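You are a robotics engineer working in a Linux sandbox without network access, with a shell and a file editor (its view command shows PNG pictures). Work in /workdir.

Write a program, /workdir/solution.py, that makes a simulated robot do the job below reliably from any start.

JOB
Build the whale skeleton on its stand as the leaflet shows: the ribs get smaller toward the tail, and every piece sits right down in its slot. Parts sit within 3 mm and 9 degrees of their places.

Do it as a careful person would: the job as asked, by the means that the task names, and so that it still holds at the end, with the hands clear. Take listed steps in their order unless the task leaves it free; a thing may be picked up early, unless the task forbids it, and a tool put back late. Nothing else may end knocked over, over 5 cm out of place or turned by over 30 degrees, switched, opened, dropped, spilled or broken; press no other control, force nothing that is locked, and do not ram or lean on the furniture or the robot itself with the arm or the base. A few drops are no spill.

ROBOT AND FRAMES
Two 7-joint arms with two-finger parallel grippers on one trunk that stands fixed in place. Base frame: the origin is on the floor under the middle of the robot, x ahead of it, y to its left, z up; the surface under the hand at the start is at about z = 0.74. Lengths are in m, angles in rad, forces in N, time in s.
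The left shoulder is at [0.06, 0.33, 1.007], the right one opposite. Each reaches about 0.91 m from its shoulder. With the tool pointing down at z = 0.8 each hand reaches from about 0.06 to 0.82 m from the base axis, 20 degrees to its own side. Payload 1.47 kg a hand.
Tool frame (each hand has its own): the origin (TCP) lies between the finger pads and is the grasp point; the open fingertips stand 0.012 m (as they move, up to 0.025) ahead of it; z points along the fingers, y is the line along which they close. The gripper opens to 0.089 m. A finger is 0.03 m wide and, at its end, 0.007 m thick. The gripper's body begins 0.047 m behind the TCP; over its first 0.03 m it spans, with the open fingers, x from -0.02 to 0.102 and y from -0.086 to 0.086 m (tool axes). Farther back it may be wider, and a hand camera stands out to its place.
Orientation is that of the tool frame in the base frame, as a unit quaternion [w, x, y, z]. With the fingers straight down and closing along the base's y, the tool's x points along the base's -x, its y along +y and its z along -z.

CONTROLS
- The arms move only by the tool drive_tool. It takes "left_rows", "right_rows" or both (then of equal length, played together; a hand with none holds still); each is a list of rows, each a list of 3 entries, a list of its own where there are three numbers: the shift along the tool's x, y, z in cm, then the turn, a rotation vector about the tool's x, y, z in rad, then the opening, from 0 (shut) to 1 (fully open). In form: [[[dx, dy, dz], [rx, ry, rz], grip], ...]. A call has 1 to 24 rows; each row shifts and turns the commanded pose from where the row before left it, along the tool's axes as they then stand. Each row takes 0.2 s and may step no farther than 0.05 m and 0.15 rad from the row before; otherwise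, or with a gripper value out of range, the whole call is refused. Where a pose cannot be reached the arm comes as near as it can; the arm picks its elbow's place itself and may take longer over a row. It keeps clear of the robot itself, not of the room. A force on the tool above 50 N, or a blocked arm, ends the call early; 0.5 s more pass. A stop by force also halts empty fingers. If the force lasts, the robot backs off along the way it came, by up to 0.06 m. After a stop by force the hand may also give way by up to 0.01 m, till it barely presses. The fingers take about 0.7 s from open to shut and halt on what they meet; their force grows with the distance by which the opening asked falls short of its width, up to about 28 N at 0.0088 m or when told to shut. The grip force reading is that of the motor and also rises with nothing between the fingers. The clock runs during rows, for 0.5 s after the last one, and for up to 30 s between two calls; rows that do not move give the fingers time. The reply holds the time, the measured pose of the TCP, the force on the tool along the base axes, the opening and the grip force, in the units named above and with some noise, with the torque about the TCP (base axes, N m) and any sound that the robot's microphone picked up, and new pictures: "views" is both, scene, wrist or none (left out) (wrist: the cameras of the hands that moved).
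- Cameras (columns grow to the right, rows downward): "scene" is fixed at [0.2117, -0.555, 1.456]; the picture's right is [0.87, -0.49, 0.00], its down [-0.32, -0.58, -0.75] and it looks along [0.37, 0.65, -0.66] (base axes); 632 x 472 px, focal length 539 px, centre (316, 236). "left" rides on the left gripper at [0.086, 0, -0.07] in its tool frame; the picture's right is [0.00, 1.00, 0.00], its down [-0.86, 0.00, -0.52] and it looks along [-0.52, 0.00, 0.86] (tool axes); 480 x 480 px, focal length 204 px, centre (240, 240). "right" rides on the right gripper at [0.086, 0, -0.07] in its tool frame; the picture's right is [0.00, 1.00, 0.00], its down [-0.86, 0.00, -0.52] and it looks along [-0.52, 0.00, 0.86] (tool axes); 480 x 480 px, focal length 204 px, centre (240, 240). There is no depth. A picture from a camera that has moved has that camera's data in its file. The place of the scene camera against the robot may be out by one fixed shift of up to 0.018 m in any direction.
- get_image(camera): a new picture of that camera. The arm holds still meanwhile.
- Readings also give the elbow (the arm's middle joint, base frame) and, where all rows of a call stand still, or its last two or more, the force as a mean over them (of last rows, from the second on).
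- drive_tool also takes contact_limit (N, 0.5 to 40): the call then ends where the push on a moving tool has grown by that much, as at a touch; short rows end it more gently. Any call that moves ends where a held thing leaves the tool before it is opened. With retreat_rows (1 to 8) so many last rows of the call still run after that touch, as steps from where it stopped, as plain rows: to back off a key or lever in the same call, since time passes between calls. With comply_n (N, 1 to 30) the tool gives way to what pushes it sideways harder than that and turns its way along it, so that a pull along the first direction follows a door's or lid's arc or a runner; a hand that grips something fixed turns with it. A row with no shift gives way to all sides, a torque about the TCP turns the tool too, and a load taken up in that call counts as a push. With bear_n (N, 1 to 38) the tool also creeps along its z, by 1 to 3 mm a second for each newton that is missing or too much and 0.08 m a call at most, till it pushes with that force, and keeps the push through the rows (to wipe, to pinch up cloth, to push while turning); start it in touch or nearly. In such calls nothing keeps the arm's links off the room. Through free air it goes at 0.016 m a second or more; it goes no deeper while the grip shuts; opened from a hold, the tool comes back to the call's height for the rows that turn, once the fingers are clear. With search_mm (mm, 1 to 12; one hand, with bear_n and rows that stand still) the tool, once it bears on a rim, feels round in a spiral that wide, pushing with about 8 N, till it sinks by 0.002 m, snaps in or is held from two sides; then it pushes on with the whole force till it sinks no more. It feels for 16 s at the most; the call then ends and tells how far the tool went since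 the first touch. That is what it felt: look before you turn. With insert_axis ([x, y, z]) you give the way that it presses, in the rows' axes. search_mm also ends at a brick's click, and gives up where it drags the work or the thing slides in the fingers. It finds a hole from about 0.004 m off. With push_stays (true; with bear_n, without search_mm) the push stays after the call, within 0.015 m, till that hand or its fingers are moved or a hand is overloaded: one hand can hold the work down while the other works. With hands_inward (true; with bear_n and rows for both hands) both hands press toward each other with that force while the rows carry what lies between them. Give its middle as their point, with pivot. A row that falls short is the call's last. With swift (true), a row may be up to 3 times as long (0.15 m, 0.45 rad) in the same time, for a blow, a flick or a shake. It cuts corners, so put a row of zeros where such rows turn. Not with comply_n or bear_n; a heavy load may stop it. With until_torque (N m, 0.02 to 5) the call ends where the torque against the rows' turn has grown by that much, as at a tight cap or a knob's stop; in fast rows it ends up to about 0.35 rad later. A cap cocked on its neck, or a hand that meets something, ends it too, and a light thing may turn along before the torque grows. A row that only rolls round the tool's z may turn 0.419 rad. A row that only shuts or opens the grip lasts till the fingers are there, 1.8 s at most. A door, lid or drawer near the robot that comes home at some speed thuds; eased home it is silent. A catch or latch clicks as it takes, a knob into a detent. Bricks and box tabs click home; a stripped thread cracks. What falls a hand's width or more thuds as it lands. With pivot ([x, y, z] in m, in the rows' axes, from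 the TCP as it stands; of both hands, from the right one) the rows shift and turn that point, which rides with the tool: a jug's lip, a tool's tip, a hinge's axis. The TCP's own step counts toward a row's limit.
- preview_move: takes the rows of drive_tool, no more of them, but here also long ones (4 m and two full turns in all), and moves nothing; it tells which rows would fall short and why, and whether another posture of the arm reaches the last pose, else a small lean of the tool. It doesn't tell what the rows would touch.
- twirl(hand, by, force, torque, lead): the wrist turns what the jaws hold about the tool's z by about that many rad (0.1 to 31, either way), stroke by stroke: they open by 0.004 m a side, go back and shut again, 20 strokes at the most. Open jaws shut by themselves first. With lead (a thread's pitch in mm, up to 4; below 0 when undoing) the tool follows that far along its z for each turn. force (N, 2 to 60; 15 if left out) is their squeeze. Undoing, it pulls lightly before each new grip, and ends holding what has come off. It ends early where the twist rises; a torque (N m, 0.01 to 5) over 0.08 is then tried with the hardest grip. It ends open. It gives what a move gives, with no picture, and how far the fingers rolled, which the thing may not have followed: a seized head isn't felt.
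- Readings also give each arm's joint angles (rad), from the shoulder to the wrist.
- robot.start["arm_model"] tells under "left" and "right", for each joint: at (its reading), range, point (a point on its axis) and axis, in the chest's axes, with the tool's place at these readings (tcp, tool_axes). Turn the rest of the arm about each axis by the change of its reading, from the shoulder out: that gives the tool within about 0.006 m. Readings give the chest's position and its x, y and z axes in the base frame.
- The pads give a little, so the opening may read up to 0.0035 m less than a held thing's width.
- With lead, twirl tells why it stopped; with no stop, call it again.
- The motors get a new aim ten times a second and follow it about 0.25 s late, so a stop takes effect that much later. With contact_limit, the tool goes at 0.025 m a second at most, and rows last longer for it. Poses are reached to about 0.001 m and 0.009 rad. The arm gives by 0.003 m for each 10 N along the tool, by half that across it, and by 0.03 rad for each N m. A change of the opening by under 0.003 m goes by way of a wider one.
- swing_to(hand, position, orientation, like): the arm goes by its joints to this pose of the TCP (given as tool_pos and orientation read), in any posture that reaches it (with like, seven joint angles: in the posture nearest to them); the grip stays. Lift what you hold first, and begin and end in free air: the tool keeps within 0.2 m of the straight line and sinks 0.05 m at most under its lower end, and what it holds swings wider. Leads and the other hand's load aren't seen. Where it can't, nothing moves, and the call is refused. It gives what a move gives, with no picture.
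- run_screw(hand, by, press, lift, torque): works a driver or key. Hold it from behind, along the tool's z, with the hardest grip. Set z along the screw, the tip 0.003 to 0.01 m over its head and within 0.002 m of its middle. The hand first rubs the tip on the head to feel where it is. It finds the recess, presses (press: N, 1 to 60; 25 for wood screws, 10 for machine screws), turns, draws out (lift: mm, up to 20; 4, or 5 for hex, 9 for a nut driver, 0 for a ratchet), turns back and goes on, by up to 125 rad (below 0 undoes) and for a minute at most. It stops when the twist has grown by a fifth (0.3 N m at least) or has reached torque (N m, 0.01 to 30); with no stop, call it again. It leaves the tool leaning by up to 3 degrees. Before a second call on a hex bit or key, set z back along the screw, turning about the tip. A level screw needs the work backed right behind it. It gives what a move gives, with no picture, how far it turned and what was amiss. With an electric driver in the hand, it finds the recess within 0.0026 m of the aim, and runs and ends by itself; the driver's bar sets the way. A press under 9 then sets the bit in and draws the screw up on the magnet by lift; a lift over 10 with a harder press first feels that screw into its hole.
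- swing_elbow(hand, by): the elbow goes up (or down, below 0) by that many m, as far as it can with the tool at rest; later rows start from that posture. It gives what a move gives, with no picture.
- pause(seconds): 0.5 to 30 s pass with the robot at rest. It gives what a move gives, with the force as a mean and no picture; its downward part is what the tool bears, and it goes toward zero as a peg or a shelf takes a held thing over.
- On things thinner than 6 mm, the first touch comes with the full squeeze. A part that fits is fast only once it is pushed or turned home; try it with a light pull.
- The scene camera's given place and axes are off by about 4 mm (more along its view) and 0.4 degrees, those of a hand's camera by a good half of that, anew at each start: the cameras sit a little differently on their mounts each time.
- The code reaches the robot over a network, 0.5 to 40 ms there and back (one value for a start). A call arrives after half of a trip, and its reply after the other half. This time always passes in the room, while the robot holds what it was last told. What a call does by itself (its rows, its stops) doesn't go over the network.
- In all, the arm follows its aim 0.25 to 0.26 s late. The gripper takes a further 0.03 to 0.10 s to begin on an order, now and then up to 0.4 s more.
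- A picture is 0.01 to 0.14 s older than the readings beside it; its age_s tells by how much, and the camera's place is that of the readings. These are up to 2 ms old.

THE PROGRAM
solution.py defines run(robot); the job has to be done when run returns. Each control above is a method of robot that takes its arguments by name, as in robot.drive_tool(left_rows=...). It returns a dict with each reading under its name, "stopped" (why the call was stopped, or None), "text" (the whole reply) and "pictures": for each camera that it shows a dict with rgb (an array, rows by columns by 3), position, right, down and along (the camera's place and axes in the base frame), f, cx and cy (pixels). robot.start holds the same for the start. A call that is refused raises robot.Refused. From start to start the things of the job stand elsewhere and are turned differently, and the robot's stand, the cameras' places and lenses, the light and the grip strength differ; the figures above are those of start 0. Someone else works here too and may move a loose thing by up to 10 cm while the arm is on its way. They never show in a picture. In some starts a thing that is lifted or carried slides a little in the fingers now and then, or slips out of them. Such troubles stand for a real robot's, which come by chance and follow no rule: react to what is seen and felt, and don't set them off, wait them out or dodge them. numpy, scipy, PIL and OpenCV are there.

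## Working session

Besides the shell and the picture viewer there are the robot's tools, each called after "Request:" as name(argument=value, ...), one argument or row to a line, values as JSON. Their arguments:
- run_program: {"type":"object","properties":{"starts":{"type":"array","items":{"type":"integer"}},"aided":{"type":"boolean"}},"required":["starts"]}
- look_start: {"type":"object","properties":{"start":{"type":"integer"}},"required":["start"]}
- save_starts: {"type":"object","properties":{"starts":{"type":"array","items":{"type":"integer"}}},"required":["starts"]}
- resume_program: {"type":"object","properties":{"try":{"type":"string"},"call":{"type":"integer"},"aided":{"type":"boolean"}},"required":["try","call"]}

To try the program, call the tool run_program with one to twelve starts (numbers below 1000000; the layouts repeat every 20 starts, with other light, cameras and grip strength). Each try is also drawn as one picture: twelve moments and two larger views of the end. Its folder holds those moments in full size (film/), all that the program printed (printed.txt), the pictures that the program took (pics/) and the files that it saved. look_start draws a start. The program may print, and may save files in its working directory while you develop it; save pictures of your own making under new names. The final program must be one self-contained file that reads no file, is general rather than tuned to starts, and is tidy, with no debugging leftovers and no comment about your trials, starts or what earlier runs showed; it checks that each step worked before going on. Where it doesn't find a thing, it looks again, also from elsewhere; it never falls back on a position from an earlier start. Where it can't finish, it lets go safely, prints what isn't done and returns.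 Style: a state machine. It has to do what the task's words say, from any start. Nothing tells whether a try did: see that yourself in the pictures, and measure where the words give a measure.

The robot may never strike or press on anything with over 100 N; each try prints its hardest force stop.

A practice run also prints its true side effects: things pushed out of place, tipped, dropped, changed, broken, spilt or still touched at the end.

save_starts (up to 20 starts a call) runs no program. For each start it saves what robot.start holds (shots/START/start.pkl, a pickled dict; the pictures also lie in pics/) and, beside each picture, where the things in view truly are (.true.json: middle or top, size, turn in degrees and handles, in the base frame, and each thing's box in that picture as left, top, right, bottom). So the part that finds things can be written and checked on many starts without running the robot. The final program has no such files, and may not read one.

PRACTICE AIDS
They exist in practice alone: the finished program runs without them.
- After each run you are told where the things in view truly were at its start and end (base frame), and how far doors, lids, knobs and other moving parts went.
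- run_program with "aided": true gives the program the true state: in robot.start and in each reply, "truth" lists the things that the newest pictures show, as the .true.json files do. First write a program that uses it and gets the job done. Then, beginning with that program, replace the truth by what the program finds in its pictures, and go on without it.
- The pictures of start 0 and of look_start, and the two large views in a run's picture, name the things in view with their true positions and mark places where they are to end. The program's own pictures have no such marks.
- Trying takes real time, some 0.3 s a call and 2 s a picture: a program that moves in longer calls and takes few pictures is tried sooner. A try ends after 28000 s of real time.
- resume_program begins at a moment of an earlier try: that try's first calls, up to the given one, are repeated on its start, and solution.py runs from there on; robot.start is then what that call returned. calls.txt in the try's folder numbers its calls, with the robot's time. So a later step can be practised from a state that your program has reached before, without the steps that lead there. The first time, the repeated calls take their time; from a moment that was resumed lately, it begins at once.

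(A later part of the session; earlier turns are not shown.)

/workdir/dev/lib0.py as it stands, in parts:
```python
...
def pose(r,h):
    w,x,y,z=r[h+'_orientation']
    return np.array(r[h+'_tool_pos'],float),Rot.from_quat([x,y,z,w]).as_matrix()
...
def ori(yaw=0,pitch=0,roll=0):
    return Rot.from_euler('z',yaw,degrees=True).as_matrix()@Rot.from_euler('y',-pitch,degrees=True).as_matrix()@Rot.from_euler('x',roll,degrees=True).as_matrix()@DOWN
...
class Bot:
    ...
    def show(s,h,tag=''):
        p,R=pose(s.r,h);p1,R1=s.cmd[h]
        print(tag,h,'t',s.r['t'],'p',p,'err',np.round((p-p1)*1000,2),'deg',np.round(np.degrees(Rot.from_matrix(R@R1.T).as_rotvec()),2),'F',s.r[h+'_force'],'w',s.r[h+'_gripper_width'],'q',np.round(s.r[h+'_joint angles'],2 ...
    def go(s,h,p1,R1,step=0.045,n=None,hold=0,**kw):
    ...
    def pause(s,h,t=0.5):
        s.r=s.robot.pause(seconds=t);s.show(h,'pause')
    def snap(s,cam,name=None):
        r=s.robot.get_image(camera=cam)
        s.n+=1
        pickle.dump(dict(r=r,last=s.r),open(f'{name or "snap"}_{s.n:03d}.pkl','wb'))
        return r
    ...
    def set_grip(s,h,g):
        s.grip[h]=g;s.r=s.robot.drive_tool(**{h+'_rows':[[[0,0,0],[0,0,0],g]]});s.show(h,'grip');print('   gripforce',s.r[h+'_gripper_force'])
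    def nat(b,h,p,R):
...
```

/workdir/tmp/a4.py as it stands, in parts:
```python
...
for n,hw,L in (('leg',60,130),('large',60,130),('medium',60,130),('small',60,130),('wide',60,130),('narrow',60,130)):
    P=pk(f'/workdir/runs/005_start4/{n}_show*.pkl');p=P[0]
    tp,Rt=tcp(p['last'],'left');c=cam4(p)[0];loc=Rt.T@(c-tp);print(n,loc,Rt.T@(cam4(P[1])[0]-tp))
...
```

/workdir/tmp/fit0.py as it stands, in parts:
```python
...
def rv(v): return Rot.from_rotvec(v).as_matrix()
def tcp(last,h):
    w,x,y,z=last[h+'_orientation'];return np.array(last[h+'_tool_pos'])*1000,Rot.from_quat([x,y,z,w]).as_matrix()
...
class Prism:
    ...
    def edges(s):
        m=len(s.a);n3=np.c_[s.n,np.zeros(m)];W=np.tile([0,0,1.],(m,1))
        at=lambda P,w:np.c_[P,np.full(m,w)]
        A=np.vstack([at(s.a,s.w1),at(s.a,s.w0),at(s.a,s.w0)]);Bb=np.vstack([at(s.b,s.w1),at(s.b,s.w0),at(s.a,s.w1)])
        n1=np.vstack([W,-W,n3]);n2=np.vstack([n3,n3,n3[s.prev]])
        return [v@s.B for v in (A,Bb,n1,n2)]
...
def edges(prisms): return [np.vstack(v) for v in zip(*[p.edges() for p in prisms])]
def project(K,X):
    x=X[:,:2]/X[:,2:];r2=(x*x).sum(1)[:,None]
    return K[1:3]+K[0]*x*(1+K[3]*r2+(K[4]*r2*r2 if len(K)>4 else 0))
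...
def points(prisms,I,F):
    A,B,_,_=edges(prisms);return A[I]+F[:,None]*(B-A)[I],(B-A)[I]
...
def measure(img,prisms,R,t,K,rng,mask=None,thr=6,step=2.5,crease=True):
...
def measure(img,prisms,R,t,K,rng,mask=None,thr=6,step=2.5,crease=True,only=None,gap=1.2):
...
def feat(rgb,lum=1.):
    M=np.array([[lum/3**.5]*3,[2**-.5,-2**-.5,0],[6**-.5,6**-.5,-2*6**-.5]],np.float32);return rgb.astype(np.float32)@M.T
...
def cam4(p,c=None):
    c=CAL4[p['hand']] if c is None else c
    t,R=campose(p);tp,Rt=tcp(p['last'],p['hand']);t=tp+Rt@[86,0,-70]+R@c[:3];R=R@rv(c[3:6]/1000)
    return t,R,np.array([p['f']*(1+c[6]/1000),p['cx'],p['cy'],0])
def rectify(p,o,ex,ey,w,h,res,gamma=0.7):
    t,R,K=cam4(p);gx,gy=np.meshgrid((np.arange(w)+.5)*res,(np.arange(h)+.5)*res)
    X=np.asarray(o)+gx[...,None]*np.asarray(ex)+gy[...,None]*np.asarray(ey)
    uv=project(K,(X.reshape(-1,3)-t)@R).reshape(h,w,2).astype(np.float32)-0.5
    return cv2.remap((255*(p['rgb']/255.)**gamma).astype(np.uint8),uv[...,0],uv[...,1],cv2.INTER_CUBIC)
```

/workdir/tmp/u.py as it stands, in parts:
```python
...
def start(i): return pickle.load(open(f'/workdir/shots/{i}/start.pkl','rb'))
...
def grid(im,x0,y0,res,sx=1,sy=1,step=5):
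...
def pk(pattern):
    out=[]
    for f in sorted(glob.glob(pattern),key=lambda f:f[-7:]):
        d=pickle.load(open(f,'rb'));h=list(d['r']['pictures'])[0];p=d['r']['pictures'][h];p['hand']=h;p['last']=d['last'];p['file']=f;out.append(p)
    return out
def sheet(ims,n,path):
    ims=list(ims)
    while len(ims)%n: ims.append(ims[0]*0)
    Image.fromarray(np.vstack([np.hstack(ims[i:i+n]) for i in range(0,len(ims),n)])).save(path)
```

View /workdir/tmp/s1.png

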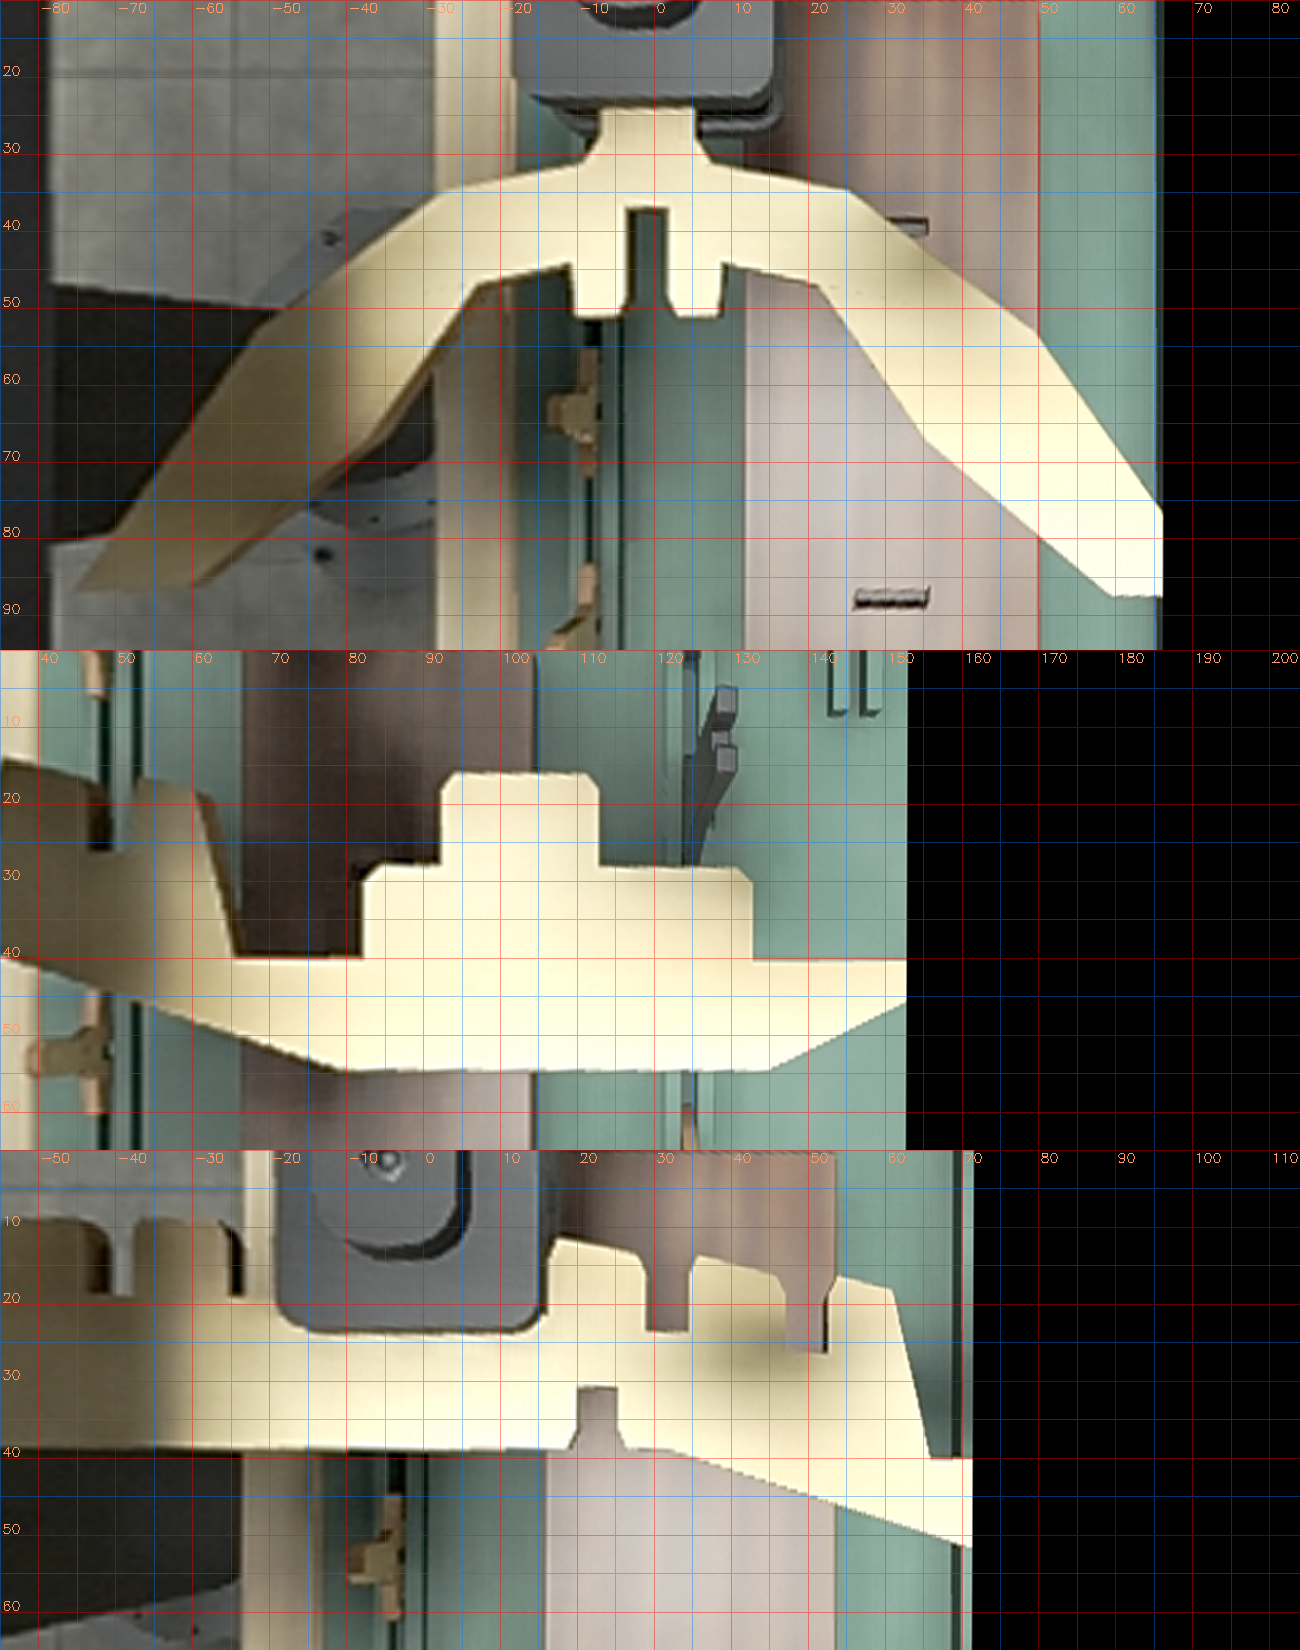

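View /workdir/tmp/s2.png

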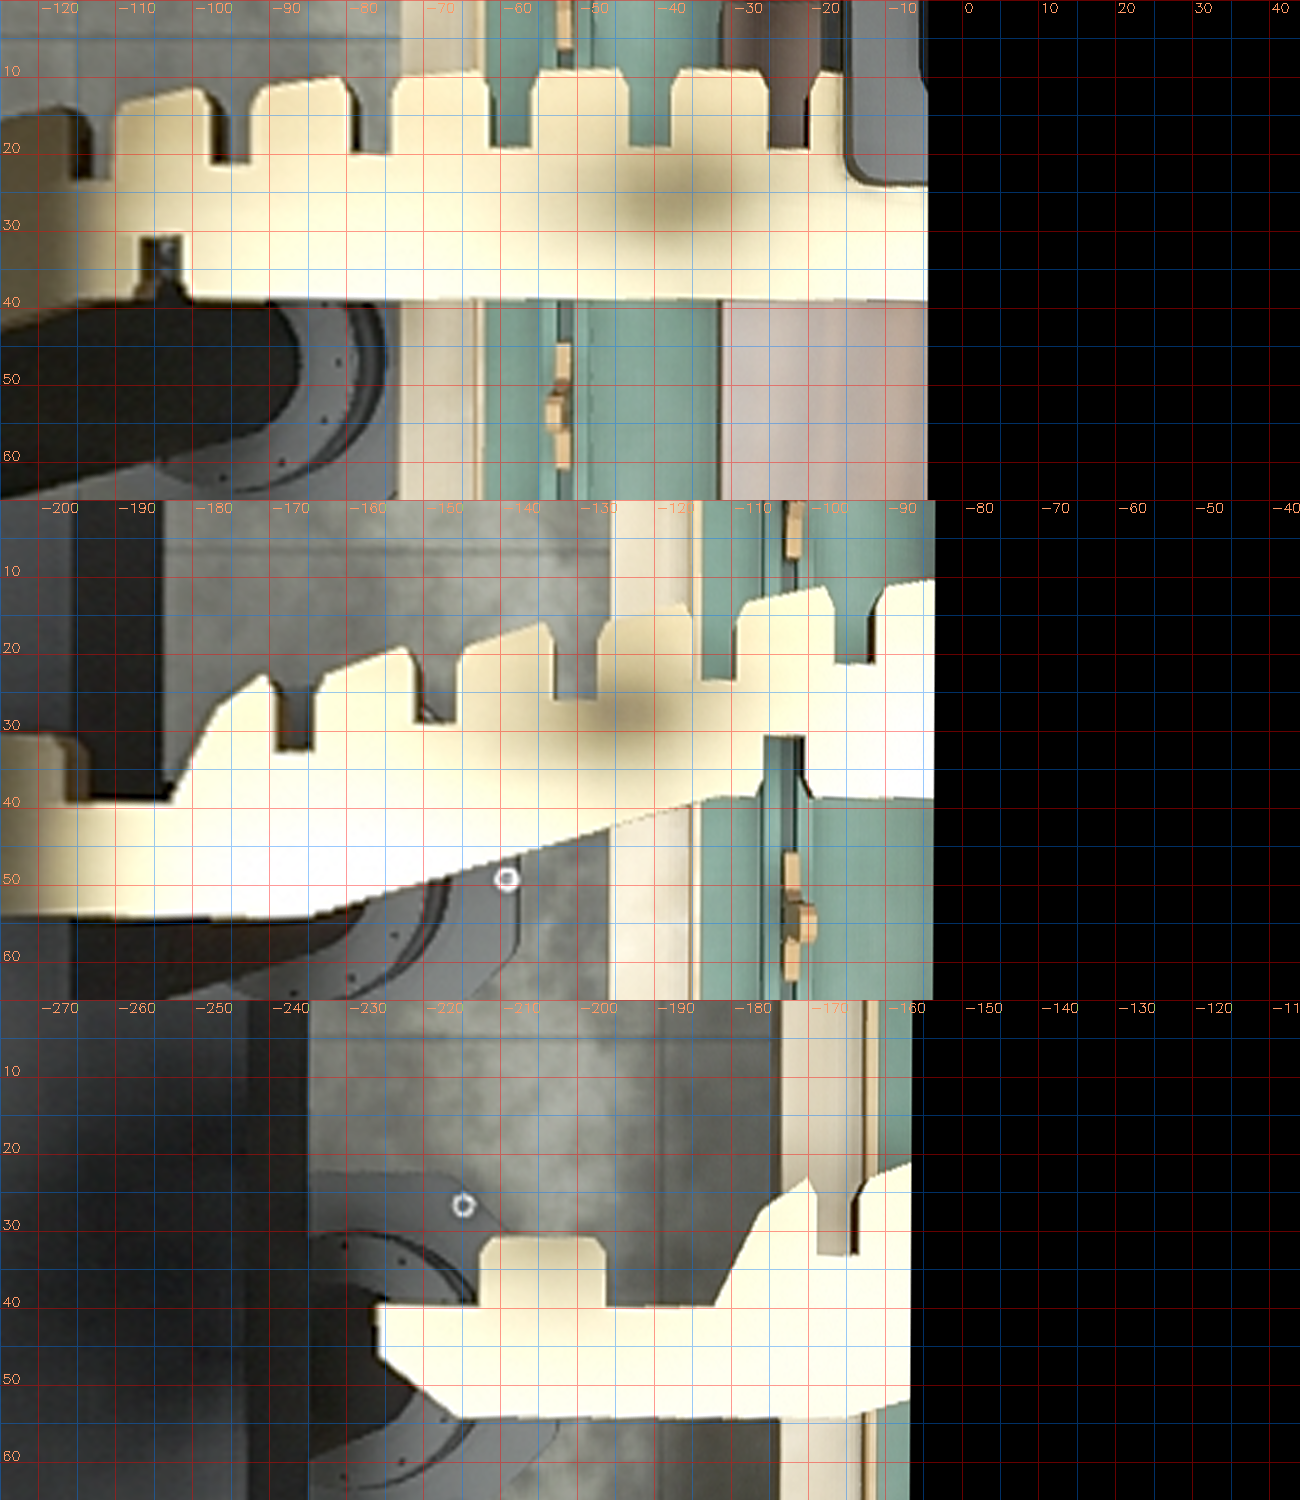

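```bash
cd /workdir/tmp; cat > a6.py <<'E'
from fit0 import *
from u import grid
from PIL import Image
F=pk('/workdir/runs/007_start4/flat_*.pkl');ims=[];res=0.22
for k,(cx,cy) in enumerate(((470,-270),(585,-270),(690,-270))):
    for p in F[3*k:3*k+3]:
        print(cam4(p)[0])
        ims.append(grid(rectify(p,[cx-66,cy+66,764],[1,0,0],[0,-1,0],600,600,res,1),-66,66,res,1,-1,10))
sheet(ims,3,'s1.png')
E
python a6.py
```

```text
[ 477.546 -270.92   872.132]
[ 537.946 -272.011  862.759]
[ 468.104 -317.437  862.954]
[ 592.076 -271.732  871.875]
[ 653.085 -271.353  862.89 ]
[ 583.024 -317.442  862.838]
[ 696.834 -271.592  872.047]
[ 758.349 -271.55   863.368]
[ 688.866 -317.644  862.239]
```

View /workdir/tmp/s1.png

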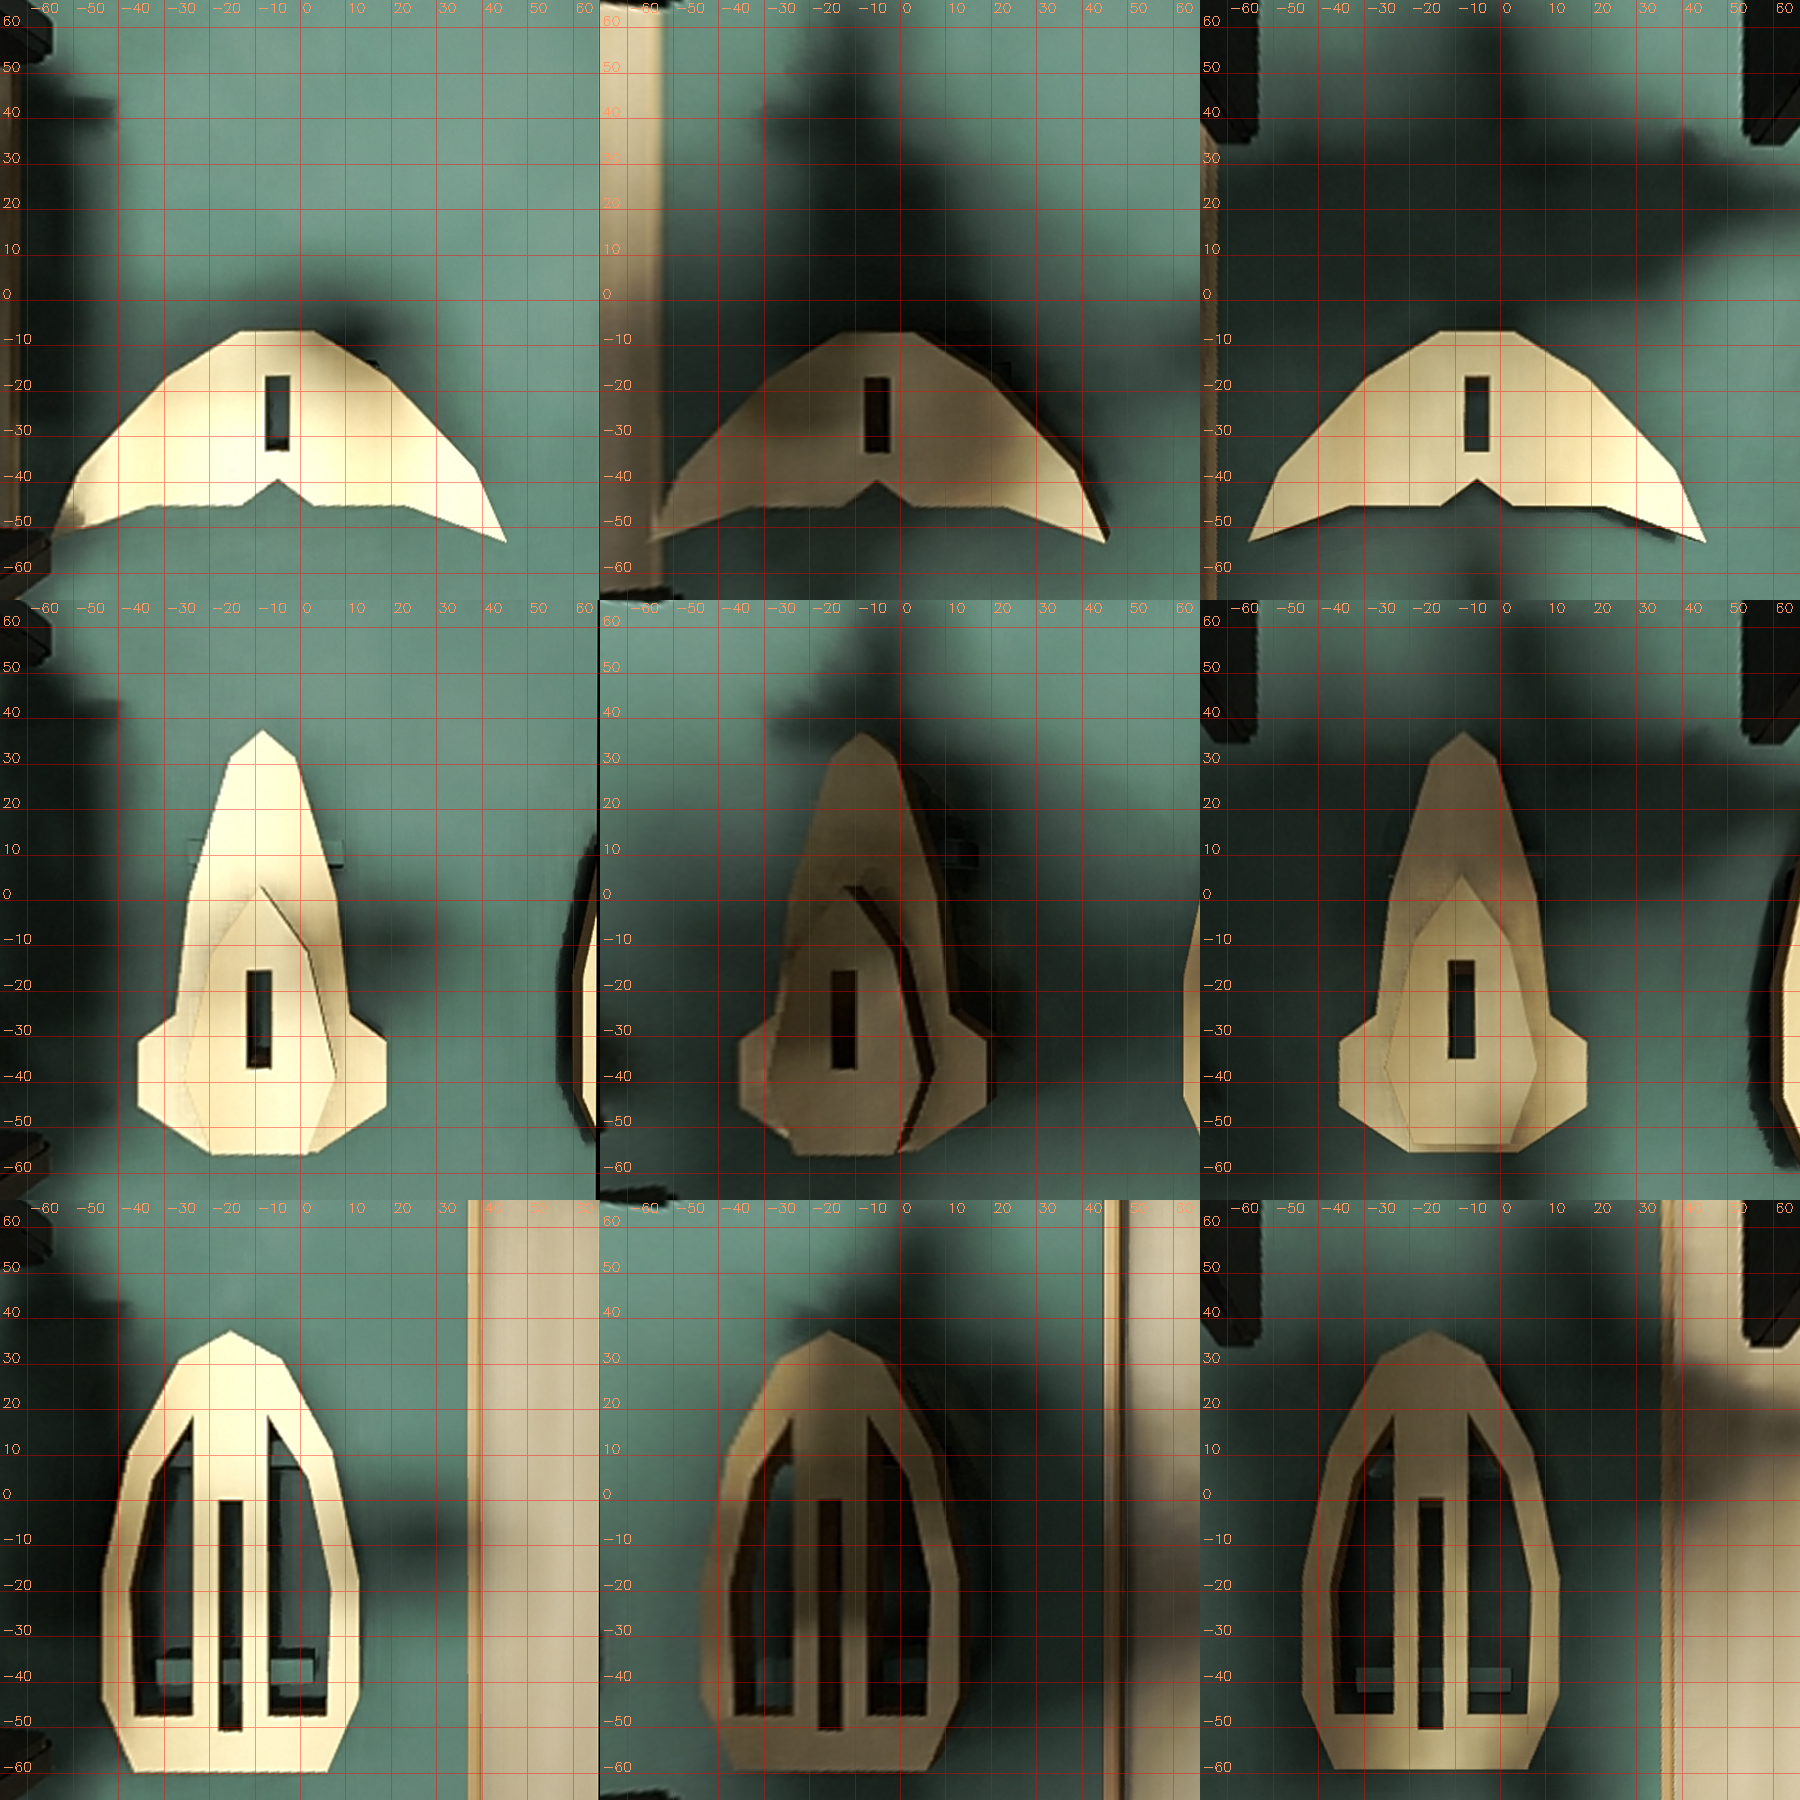

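```bash
cd /workdir/tmp; cat > g1.py <<'E'
from fit0 import *
import sys
def mir(h):
    h=np.array(h,float);m=(h*[-1,1])[::-1];m=m[abs(m[:,0])>1e-3];return np.vstack([h,m])
NOTCH=[(2.75,0),(2.75,-11.6),(3.95,-14)]
def tab(T): return [(6,9.3),(6,T-3),(3,T)]
H={'large':NOTCH+[(9,-14),(10,-.7),(19,-1.3),(28,-14),(31,-37),(25,-66),(31,-66),(37,-37),(34,-11.2),(22.2,5),(8,6)]+tab(30),
'medium':NOTCH+[(9,-14),(10,-.7),(15.3,-1.2),(22.3,-9.7),(25,-27.5),(19.8,-50),(26,-50),(31,-27.5),(28.5,-6.8),(18.5,5),(8,6)]+tab(30),
'small':NOTCH+[(9,-14),(10,-.7),(12,-1),(17,-5),(19,-17.5),(15,-34),(21,-34),(25,-17.5),(23,-1.5),(15,5),(8,6)]+tab(30),
'wide':NOTCH+[(9,-14),(9.7,-6),(22,-4),(22,1.5),(10,3.3)]+tab(32),
'narrow':NOTCH+[(9,-14),(9.7,-4.5),(12,-4),(12,1.3),(11,2)]+tab(24),
'flipper':NOTCH+[(9,-14),(9.7,-7.3),(22,-10),(36,-30),(60,-50),(74,-50),(50,-16),(26,2),(8,6)]+tab(26),
'leg':[(10.8,-12),(12,-10.8),(12,0),(20,0),(20,4),(10,37),(10,103),(3.95,103),(2.75,100.6),(2.75,89)]}
TOP={'large':30,'medium':30,'small':30,'wide':32,'narrow':24,'flipper':26,'leg':103}
if __name__=='__main__':
  ims=[]
  for n,h in H.items():
    P=pk(f'/workdir/runs/005_start4/{n}_show*.pkl');h0=np.array(h,float)
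    z0={'large':38.8,'medium':40.8,'small':40.4,'wide':45.3,'narrow':34.7,'flipper':37,'leg':113}[n]
    x=np.r_[-.5,0,z0,0,0,0,h0.ravel()];x0=x.copy();sig=np.r_[2,1,2,10,10,10,np.full(h0.size,1.)]
    if n!='leg': sig[7]=1e-3
    else: sig[6+5]=1e-3
    def cam(x,p):
        tp,Rt=tcp(p['last'],'left');t,R,K=cam4(p);Rp=Rt@np.diag([1,-1,-1])@rv(x[3:6]/1000)
        return R.T@Rp,R.T@(tp+Rt@x[:3]-t),K
    mod=lambda x:[Prism([mir(x[6:].reshape(-1,2))],'y',-2.5,2.5)]
    def only(x):
        A,B,_,_=edges(mod(x));return lambda I:np.minimum(A[I,2],B[I,2])<z0-25
    for rng in (3,2,1.5,1.5):
        M=[]
        for p in P:
            I,F,q,nn,w=measure(feat(p['rgb']),mod(x),*cam(x,p),rng,step=1.5);k=points(mod(x),I,F)[0][:,2]<z0-26;M.append((I[k],F[k],q[k],nn[k],w[k]))
        def res(x):
            A,B,_,_=edges(mod(x));out=[]
            for p,(I,F,q,nn,w) in zip(P,M):
                R,t,K=cam(x,p);X=A[I]+F[:,None]*(B-A)[I];out.append(((project(K,X@R.T+t)-q)*nn).sum(1)*w)
            return np.r_[np.concatenate(out),0.3*(x-x0)/sig]
        s=least_squares(res,x,loss='cauchy',f_scale=0.4,x_scale=np.minimum(sig,1),max_nfev=15);x=s.x
    print(n,x[:6],np.median(abs(s.fun))*1.48,[tuple(np.round(v,1).tolist()) for v in x[6:].reshape(-1,2)])
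E
python g1.py
cat > a7.py <<'E'
from fit0 import *
from u import grid
from g1 import *
P=pk('/workdir/runs/007_start4/rack_*.pkl');ims=[];res=0.1
for i,(x,y,z) in ((0,(640,95,864)),(0,(640,170,864)),(1,(640,170,864)),(2,(440,350,845)),(3,(520,260,845)),(4,(600,350,845)),(5,(430,160,795)),(5,(430,85,787))):
    p=P[i];c=cam4(p)[0];s=np.sign(c[0]-x);print(c-[x,y,z])
    ims.append(grid(rectify(p,[x+2.5*s,y-22,z+8],[0,1,0],[0,0,-1],440,400,res,.5),-22,8,res,1,-1,5))
sheet(ims,4,'s1.png')
E
python a7.py
```

```text
large [-0.249  0.328 38.563  5.285  0.231  2.163] 0.1950056207726729 [(2.7, 0.0), (2.8, -11.4), (4.0, -13.9), (9.0, -14.0), (10.4, -0.3), (18.9, -0.9), (28.5, -14.0), (31.1, -37.1), (24.9, -66.4), (31.1, -66.4), (37.3, -37.5), (34.3, -11.7), (22.1, 5.0), (8.1, 6.0), (6.1, 9.1), (5.8, 27.0), (3.0, 30.0)]
medium [-0.48   1.213 40.926  3.807  5.78  -4.592] 0.21312439999026647 [(2.9, -0.0), (2.8, -11.3), (4.0, -13.8), (8.9, -13.9), (10.2, -0.4), (15.2, -0.8), (22.8, -9.3), (24.9, -26.8), (19.9, -49.8), (26.1, -49.9), (31.0, -27.3), (28.5, -6.8), (18.1, 5.0), (8.1, 5.8), (6.0, 9.1), (6.1, 27.0), (3.0, 30.0)]
small [ 0.242 -0.625 40.276 -0.855  1.936 -5.197] 0.22823788696605862 [(2.9, -0.0), (2.9, -11.2), (4.1, -13.6), (9.2, -13.6), (10.4, -0.4), (11.7, -1.2), (17.8, -5.7), (19.2, -17.0), (15.4, -34.0), (21.8, -34.1), (25.5, -17.6), (23.2, -1.1), (14.7, 5.4), (8.0, 6.2), (6.0, 9.5), (6.7, 27.0), (3.0, 30.0)]
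wide [ 0.302  1.068 45.15   1.007 -3.362  0.944] 0.1384125815821795 [(2.8, 0.0), (2.8, -11.6), (4.0, -14.1), (9.0, -14.1), (9.8, -6.3), (22.0, -4.1), (22.0, 1.0), (9.8, 3.1), (6.0, 8.9), (5.9, 29.0), (3.0, 32.0)]
narrow [  0.057   1.004  34.253  17.575   9.082 -12.35 ] 0.17445548614256745 [(2.8, 0.0), (2.7, -11.6), (3.9, -14.2), (9.0, -14.2), (9.8, -5.1), (11.9, -4.1), (11.8, 0.8), (10.6, 1.3), (5.6, 9.1), (6.0, 21.0), (3.0, 24.0)]
flipper [-0.717  0.523 36.875  7.068  3.718  1.564] 0.10694716152449138 [(2.8, 0.0), (2.8, -11.4), (4.0, -14.0), (9.1, -14.0), (9.7, -7.2), (22.0, -9.9), (36.1, -30.1), (60.2, -50.3), (74.6, -50.4), (50.3, -16.1), (26.0, 2.1), (8.1, 5.5), (6.1, 9.2), (6.1, 23.0), (3.0, 26.0)]
leg [  0.164   3.126 111.908   3.071   1.78    6.318] 0.13418697071769184 [(10.6, -11.6), (11.5, -10.5), (11.5, -0.0), (19.3, -0.0), (19.3, 4.3), (9.5, 36.5), (9.5, 103.0), (4.0, 103.0), (2.8, 100.6), (2.8, 89.0)]
[-69.654  35.116  66.037]
[-69.654 -39.884  66.037]
[-69.126   0.811  65.557]
[ 59.914 -40.173  83.523]
[59.614 49.327 83.723]
[ 59.415 -40.273  83.623]
[ 80.139 -39.439  84.522]
[80.139 35.561 92.522]
```

View /workdir/tmp/s1.png

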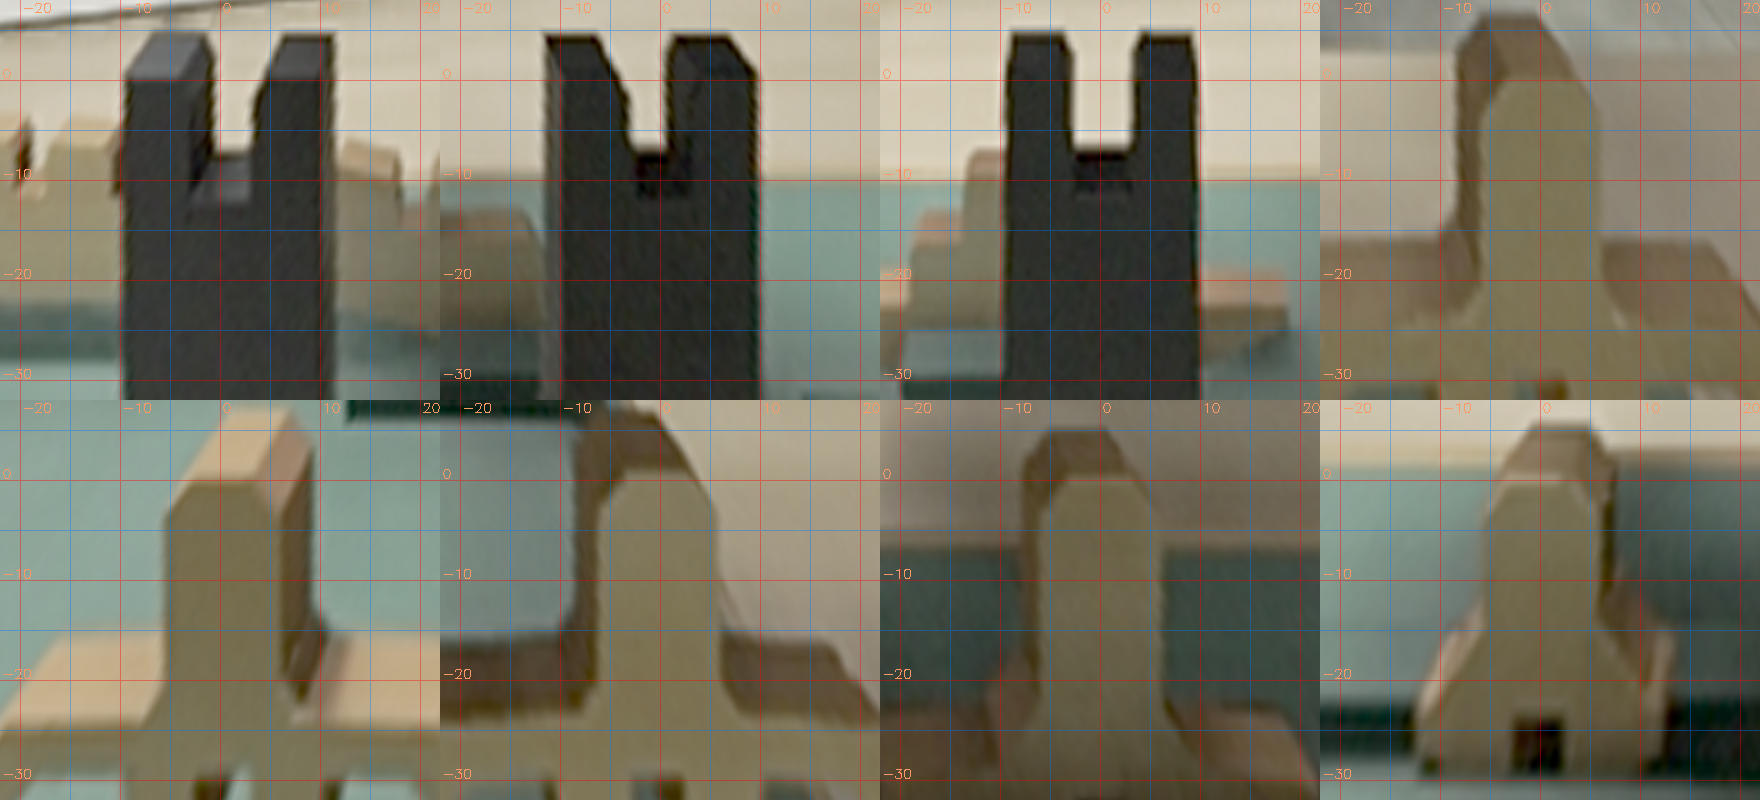

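```bash
cd /workdir; cat > dev/exp1.py <<'E'
def mm(*v): return np.array(v,float)/1000
def truth(b,names):
    r=b.robot.get_image(camera='scene')
    for t in r['truth']:
        if any(n in str(t.get('name','')) for n in names): print('   T',{k:v for k,v in t.items() if k not in('box',)})
def run(robot):
    b=Bot(robot);h='left'
    print(robot.start['arm_model']['left']['range'],robot.start['arm_model']['right']['range'])
    b.nat('right',mm(350,-350,1000),ori(180))
    b.grip[h]=0.3
    b.nat(h,mm(640,170,950),ori(90));b.set_grip(h,0.3)
    b.go(h,mm(640,170,860),ori(90),step=0.015,hold=2);b.set_grip(h,0)
    b.go(h,mm(640,170,920),ori(90),step=0.01)
    b.go(h,mm(535,73,920),ori(180),step=0.02,hold=2);b.snap(h,'leg')
    for dy in (2.5,1.6,1.0,0.5,0):
        b.go(h,mm(535,73+dy,885),ori(180),step=0.005,hold=2)
        print('dy',dy);b.go(h,mm(535,73+dy,876),ori(180),step=0.001,contact_limit=4);print(b.r['text'][:300])
        b.go(h,mm(535,73+dy,886),ori(180),step=0.003)
    b.go(h,mm(535,75,883),ori(180),step=0.005,hold=2)
    b.r=robot.drive_tool(left_rows=[[[0,0,0],[0,0,0],0]]*3,bear_n=10,search_mm=4);b.show(h,'search');print(b.r['text'])
    b.cmd[h]=pose(b.r,h);b.pause(h)
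    p,R=b.cmd[h];b.go(h,p+mm(0,0,1.5),R,step=0.0005,hold=2)
    b.go(h,p+mm(0,0,3),R,step=0.0005,hold=2)
    b.go(h,p+mm(0,0,-3),R,step=0.0005,contact_limit=15);b.pause(h)
    p,R=pose(b.r,h);b.cmd[h]=p,R;b.go(h,p+mm(0,0,3),R,step=0.0005,hold=2)
    b.go(h,p+mm(0,0,-3),R,step=0.0005,contact_limit=4)
    p,R=b.cmd[h]
    b.go(h,p+mm(4,0,0),R,step=0.0005,hold=2);b.go(h,p,R,step=0.0005,hold=2)
    b.set_grip(h,0.3);b.go(h,p+mm(0,0,80),R,step=0.01,hold=2);b.snap(h,'leg')
    truth(b,['leg'])
E
cat dev/lib0.py dev/kin0.py dev/exp1.py > solution.py
```

```text
(no output)
```

Request:
run_program(
  starts=[4],
  aided=true,
)

```text
start 4: the program ran to its end; ended at 74 s after 38 calls; force stops 0; side effects: none; picture: runs/008_start4/film.png
truly, at the start (base frame, m): stand leg middle [0.64, 0.17, 0.807], turned -90.0 degrees; stand leg middle [0.64, 0.095, 0.807], turned -90.0 degrees; whale spine middle [0.7, 0.015, 0.771], turned -90.0 degrees; flipper piece middle [0.64, -0.08, 0.787], turned -90.0 degrees; large rib middle [0.44, 0.35, 0.797], turned -90.0 degrees; large rib middle [0.52, 0.26, 0.797], turned -90.0 degrees; large rib middle [0.6, 0.35, 0.797], turned -90.0 degrees; medium rib middle [0.52, 0.355, 0.789], turned -90.0 degrees; medium rib middle [0.6, 0.255, 0.789], turned -90.0 degrees; small rib middle [0.44, 0.255, 0.781], turned -90.0 degrees; small rib middle [0.68, 0.31, 0.781], turned -90.0 degrees; wide tail bone middle [0.43, 0.16, 0.772], turned -90.0 degrees; wide tail bone middle [0.43, 0.01, 0.772], turned -90.0 degrees; wide tail bone middle [0.43, -0.065, 0.772], turned -90.0 degrees; narrow tail bone middle [0.43, 0.085, 0.768], turned -90.0 degrees; narrow tail bone middle [0.43, -0.135, 0.768], turned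 -90.0 degrees
truly, at the end (base frame, m): stand leg middle [0.535, 0.073, 0.817], turned 0.0 degrees; stand leg middle [0.64, 0.095, 0.807], turned -90.0 degrees; whale spine middle [0.7, 0.015, 0.771], turned -90.0 degrees; flipper piece middle [0.64, -0.08, 0.787], turned -90.0 degrees; large rib middle [0.44, 0.35, 0.797], turned -90.0 degrees; large rib middle [0.52, 0.26, 0.797], turned -90.0 degrees; large rib middle [0.6, 0.35, 0.797], turned -90.0 degrees; medium rib middle [0.52, 0.355, 0.789], turned -90.0 degrees; medium rib middle [0.6, 0.255, 0.789], turned -90.0 degrees; small rib middle [0.44, 0.255, 0.781], turned -90.0 degrees; small rib middle [0.68, 0.31, 0.781], turned -90.0 degrees; wide tail bone middle [0.43, 0.16, 0.772], turned -90.0 degrees; wide tail bone middle [0.43, 0.01, 0.772], turned -90.0 degrees; wide tail bone middle [0.43, -0.065, 0.772], turned -90.0 degrees; narrow tail bone middle [0.43, 0.085, 0.768], turned -90.0 degrees; narrow tail bone middle [0.43, -0.135, 0.768], turned -90.0 degrees
, -0.3203, 1.2735]
left joints allow a turn about the tool's z of: [3.665, -3.142]
the left tool went since the first touch: [0.0002, 0.0006, -0.0032]
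chest position: [-0.0002, -0.0001, 1.0071]
chest axes: [[1.0, 0.0, 0.0001], [0.0, 1.0, 0.0001], [-0.0001, -0.0001, 1.0]]
pause left t 53.8 p [0.5361 0.0754 0.8715] err [0.  0.1 0. ] deg [-0.11  0.   -0.  ] F [-0.3, -2.2, 7.9] w 0.0051 q [ 0.56  0.33 -0.08  1.9   0.04  0.9   0.44] 
go left t 55.3 p [0.536  0.0756 0.8715] err [-0.1  0.3 -1.5] deg [-0.12 -0.11  0.92] F [-0.8, -1.9, 6.1] w 0.0047 q [ 0.56  0.33 -0.08  1.91  0.04  0.9   0.46] 
go left t 57.0 p [0.5363 0.0757 0.8715] err [ 0.2  0.4 -3. ] deg [-0.12  0.12  1.03] F [0.0, -1.5, 5.2] w 0.0047 q [ 0.56  0.33 -0.08  1.9   0.04  0.9   0.46] 
go left t 60.1 p [0.5363 0.0755 0.8714] err [0.2 0.2 2.9] deg [-0.23  0.01  1.03] F [-0.8, -0.8, 11.2] w 0.0047 q [ 0.56  0.33 -0.08  1.91  0.04  0.9   0.46] 
pause left t 61.1 p [0.5363 0.0755 0.8714] err [0.2 0.2 2.9] deg [-0.23  0.01  1.03] F [-0.5, -1.1, 12.4] w 0.0047 q [ 0.56  0.33 -0.08  1.91  0.04  0.9   0.46] 
go left t 63.4 p [0.5362 0.0757 0.8714] err [-0.1  0.2 -3. ] deg [0.11 0.   0.  ] F [-0.4, -1.0, 9.4] w 0.0047 q [ 0.56  0.33 -0.08  1.91  0.04  0.9   0.46] 
go left t 64.9 p [0.5357 0.0758 0.8714] err [-0.6  0.3  3. ] deg [ 0.11 -0.11  0.  ] F [0.5, -2.4, 1.5] w 0.0047 q [ 0.56  0.33 -0.08  1.91  0.04  0.9   0.46] stopped in row 5 (left hand): the force on the tool changed by as much as was asked; the commanded pose now lies on the row's line, as far along as the tool got
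go left t 67.6 p [0.5373 0.0751 0.8714] err [-2.4 -0.7  0. ] deg [ 0.11  0.8  -0.  ] F [-1.0, -2.1, -0.1] w 0.0051 q [ 0.56  0.34 -0.08  1.89  0.04  0.92  0.46] 
go left t 70.3 p [0.536  0.0756 0.8713] err [ 0.3 -0.2 -0.1] deg [ 0.11  0.11 -0.  ] F [1.7, -2.9, 1.0] w 0.0051 q [ 0.56  0.33 -0.08  1.91  0.04  0.9   0.46] 
grip left t 71.4 p [0.5351 0.0766 0.8702] err [-0.6  0.8 -1.2] deg [ 0.57  0.69 -0.  ] F [0.0, 0.6, -0.7] w 0.0269 q [ 0.56  0.34 -0.08  1.9   0.04  0.91  0.46] 
   gripforce 0.1
go left t 73.9 p [0.5354 0.0752 0.9513] err [-0.3 -0.6 -0.1] deg [ 0.46  0.69 -0.  ] F [0.1, 0.2, 0.2] w 0.0269 q [ 0.56  0.25 -0.08  1.78  0.02  1.12  0.48] 
   T {'name': 'stand leg', 'centre': [0.535, 0.073, 0.817], 'size': [0.04, 0.005, 0.115], 'yaw': 0.0, 'tilt': 0, 'foot_top_z': [0.759, 0.874]}
   T {'name': 'stand leg', 'centre': [0.64, 0.095, 0.807], 'size': [0.04, 0.005, 0.115], 'yaw': -90.0, 'tilt': 0, 'foot_top_z': [0.749, 0.864]}
```

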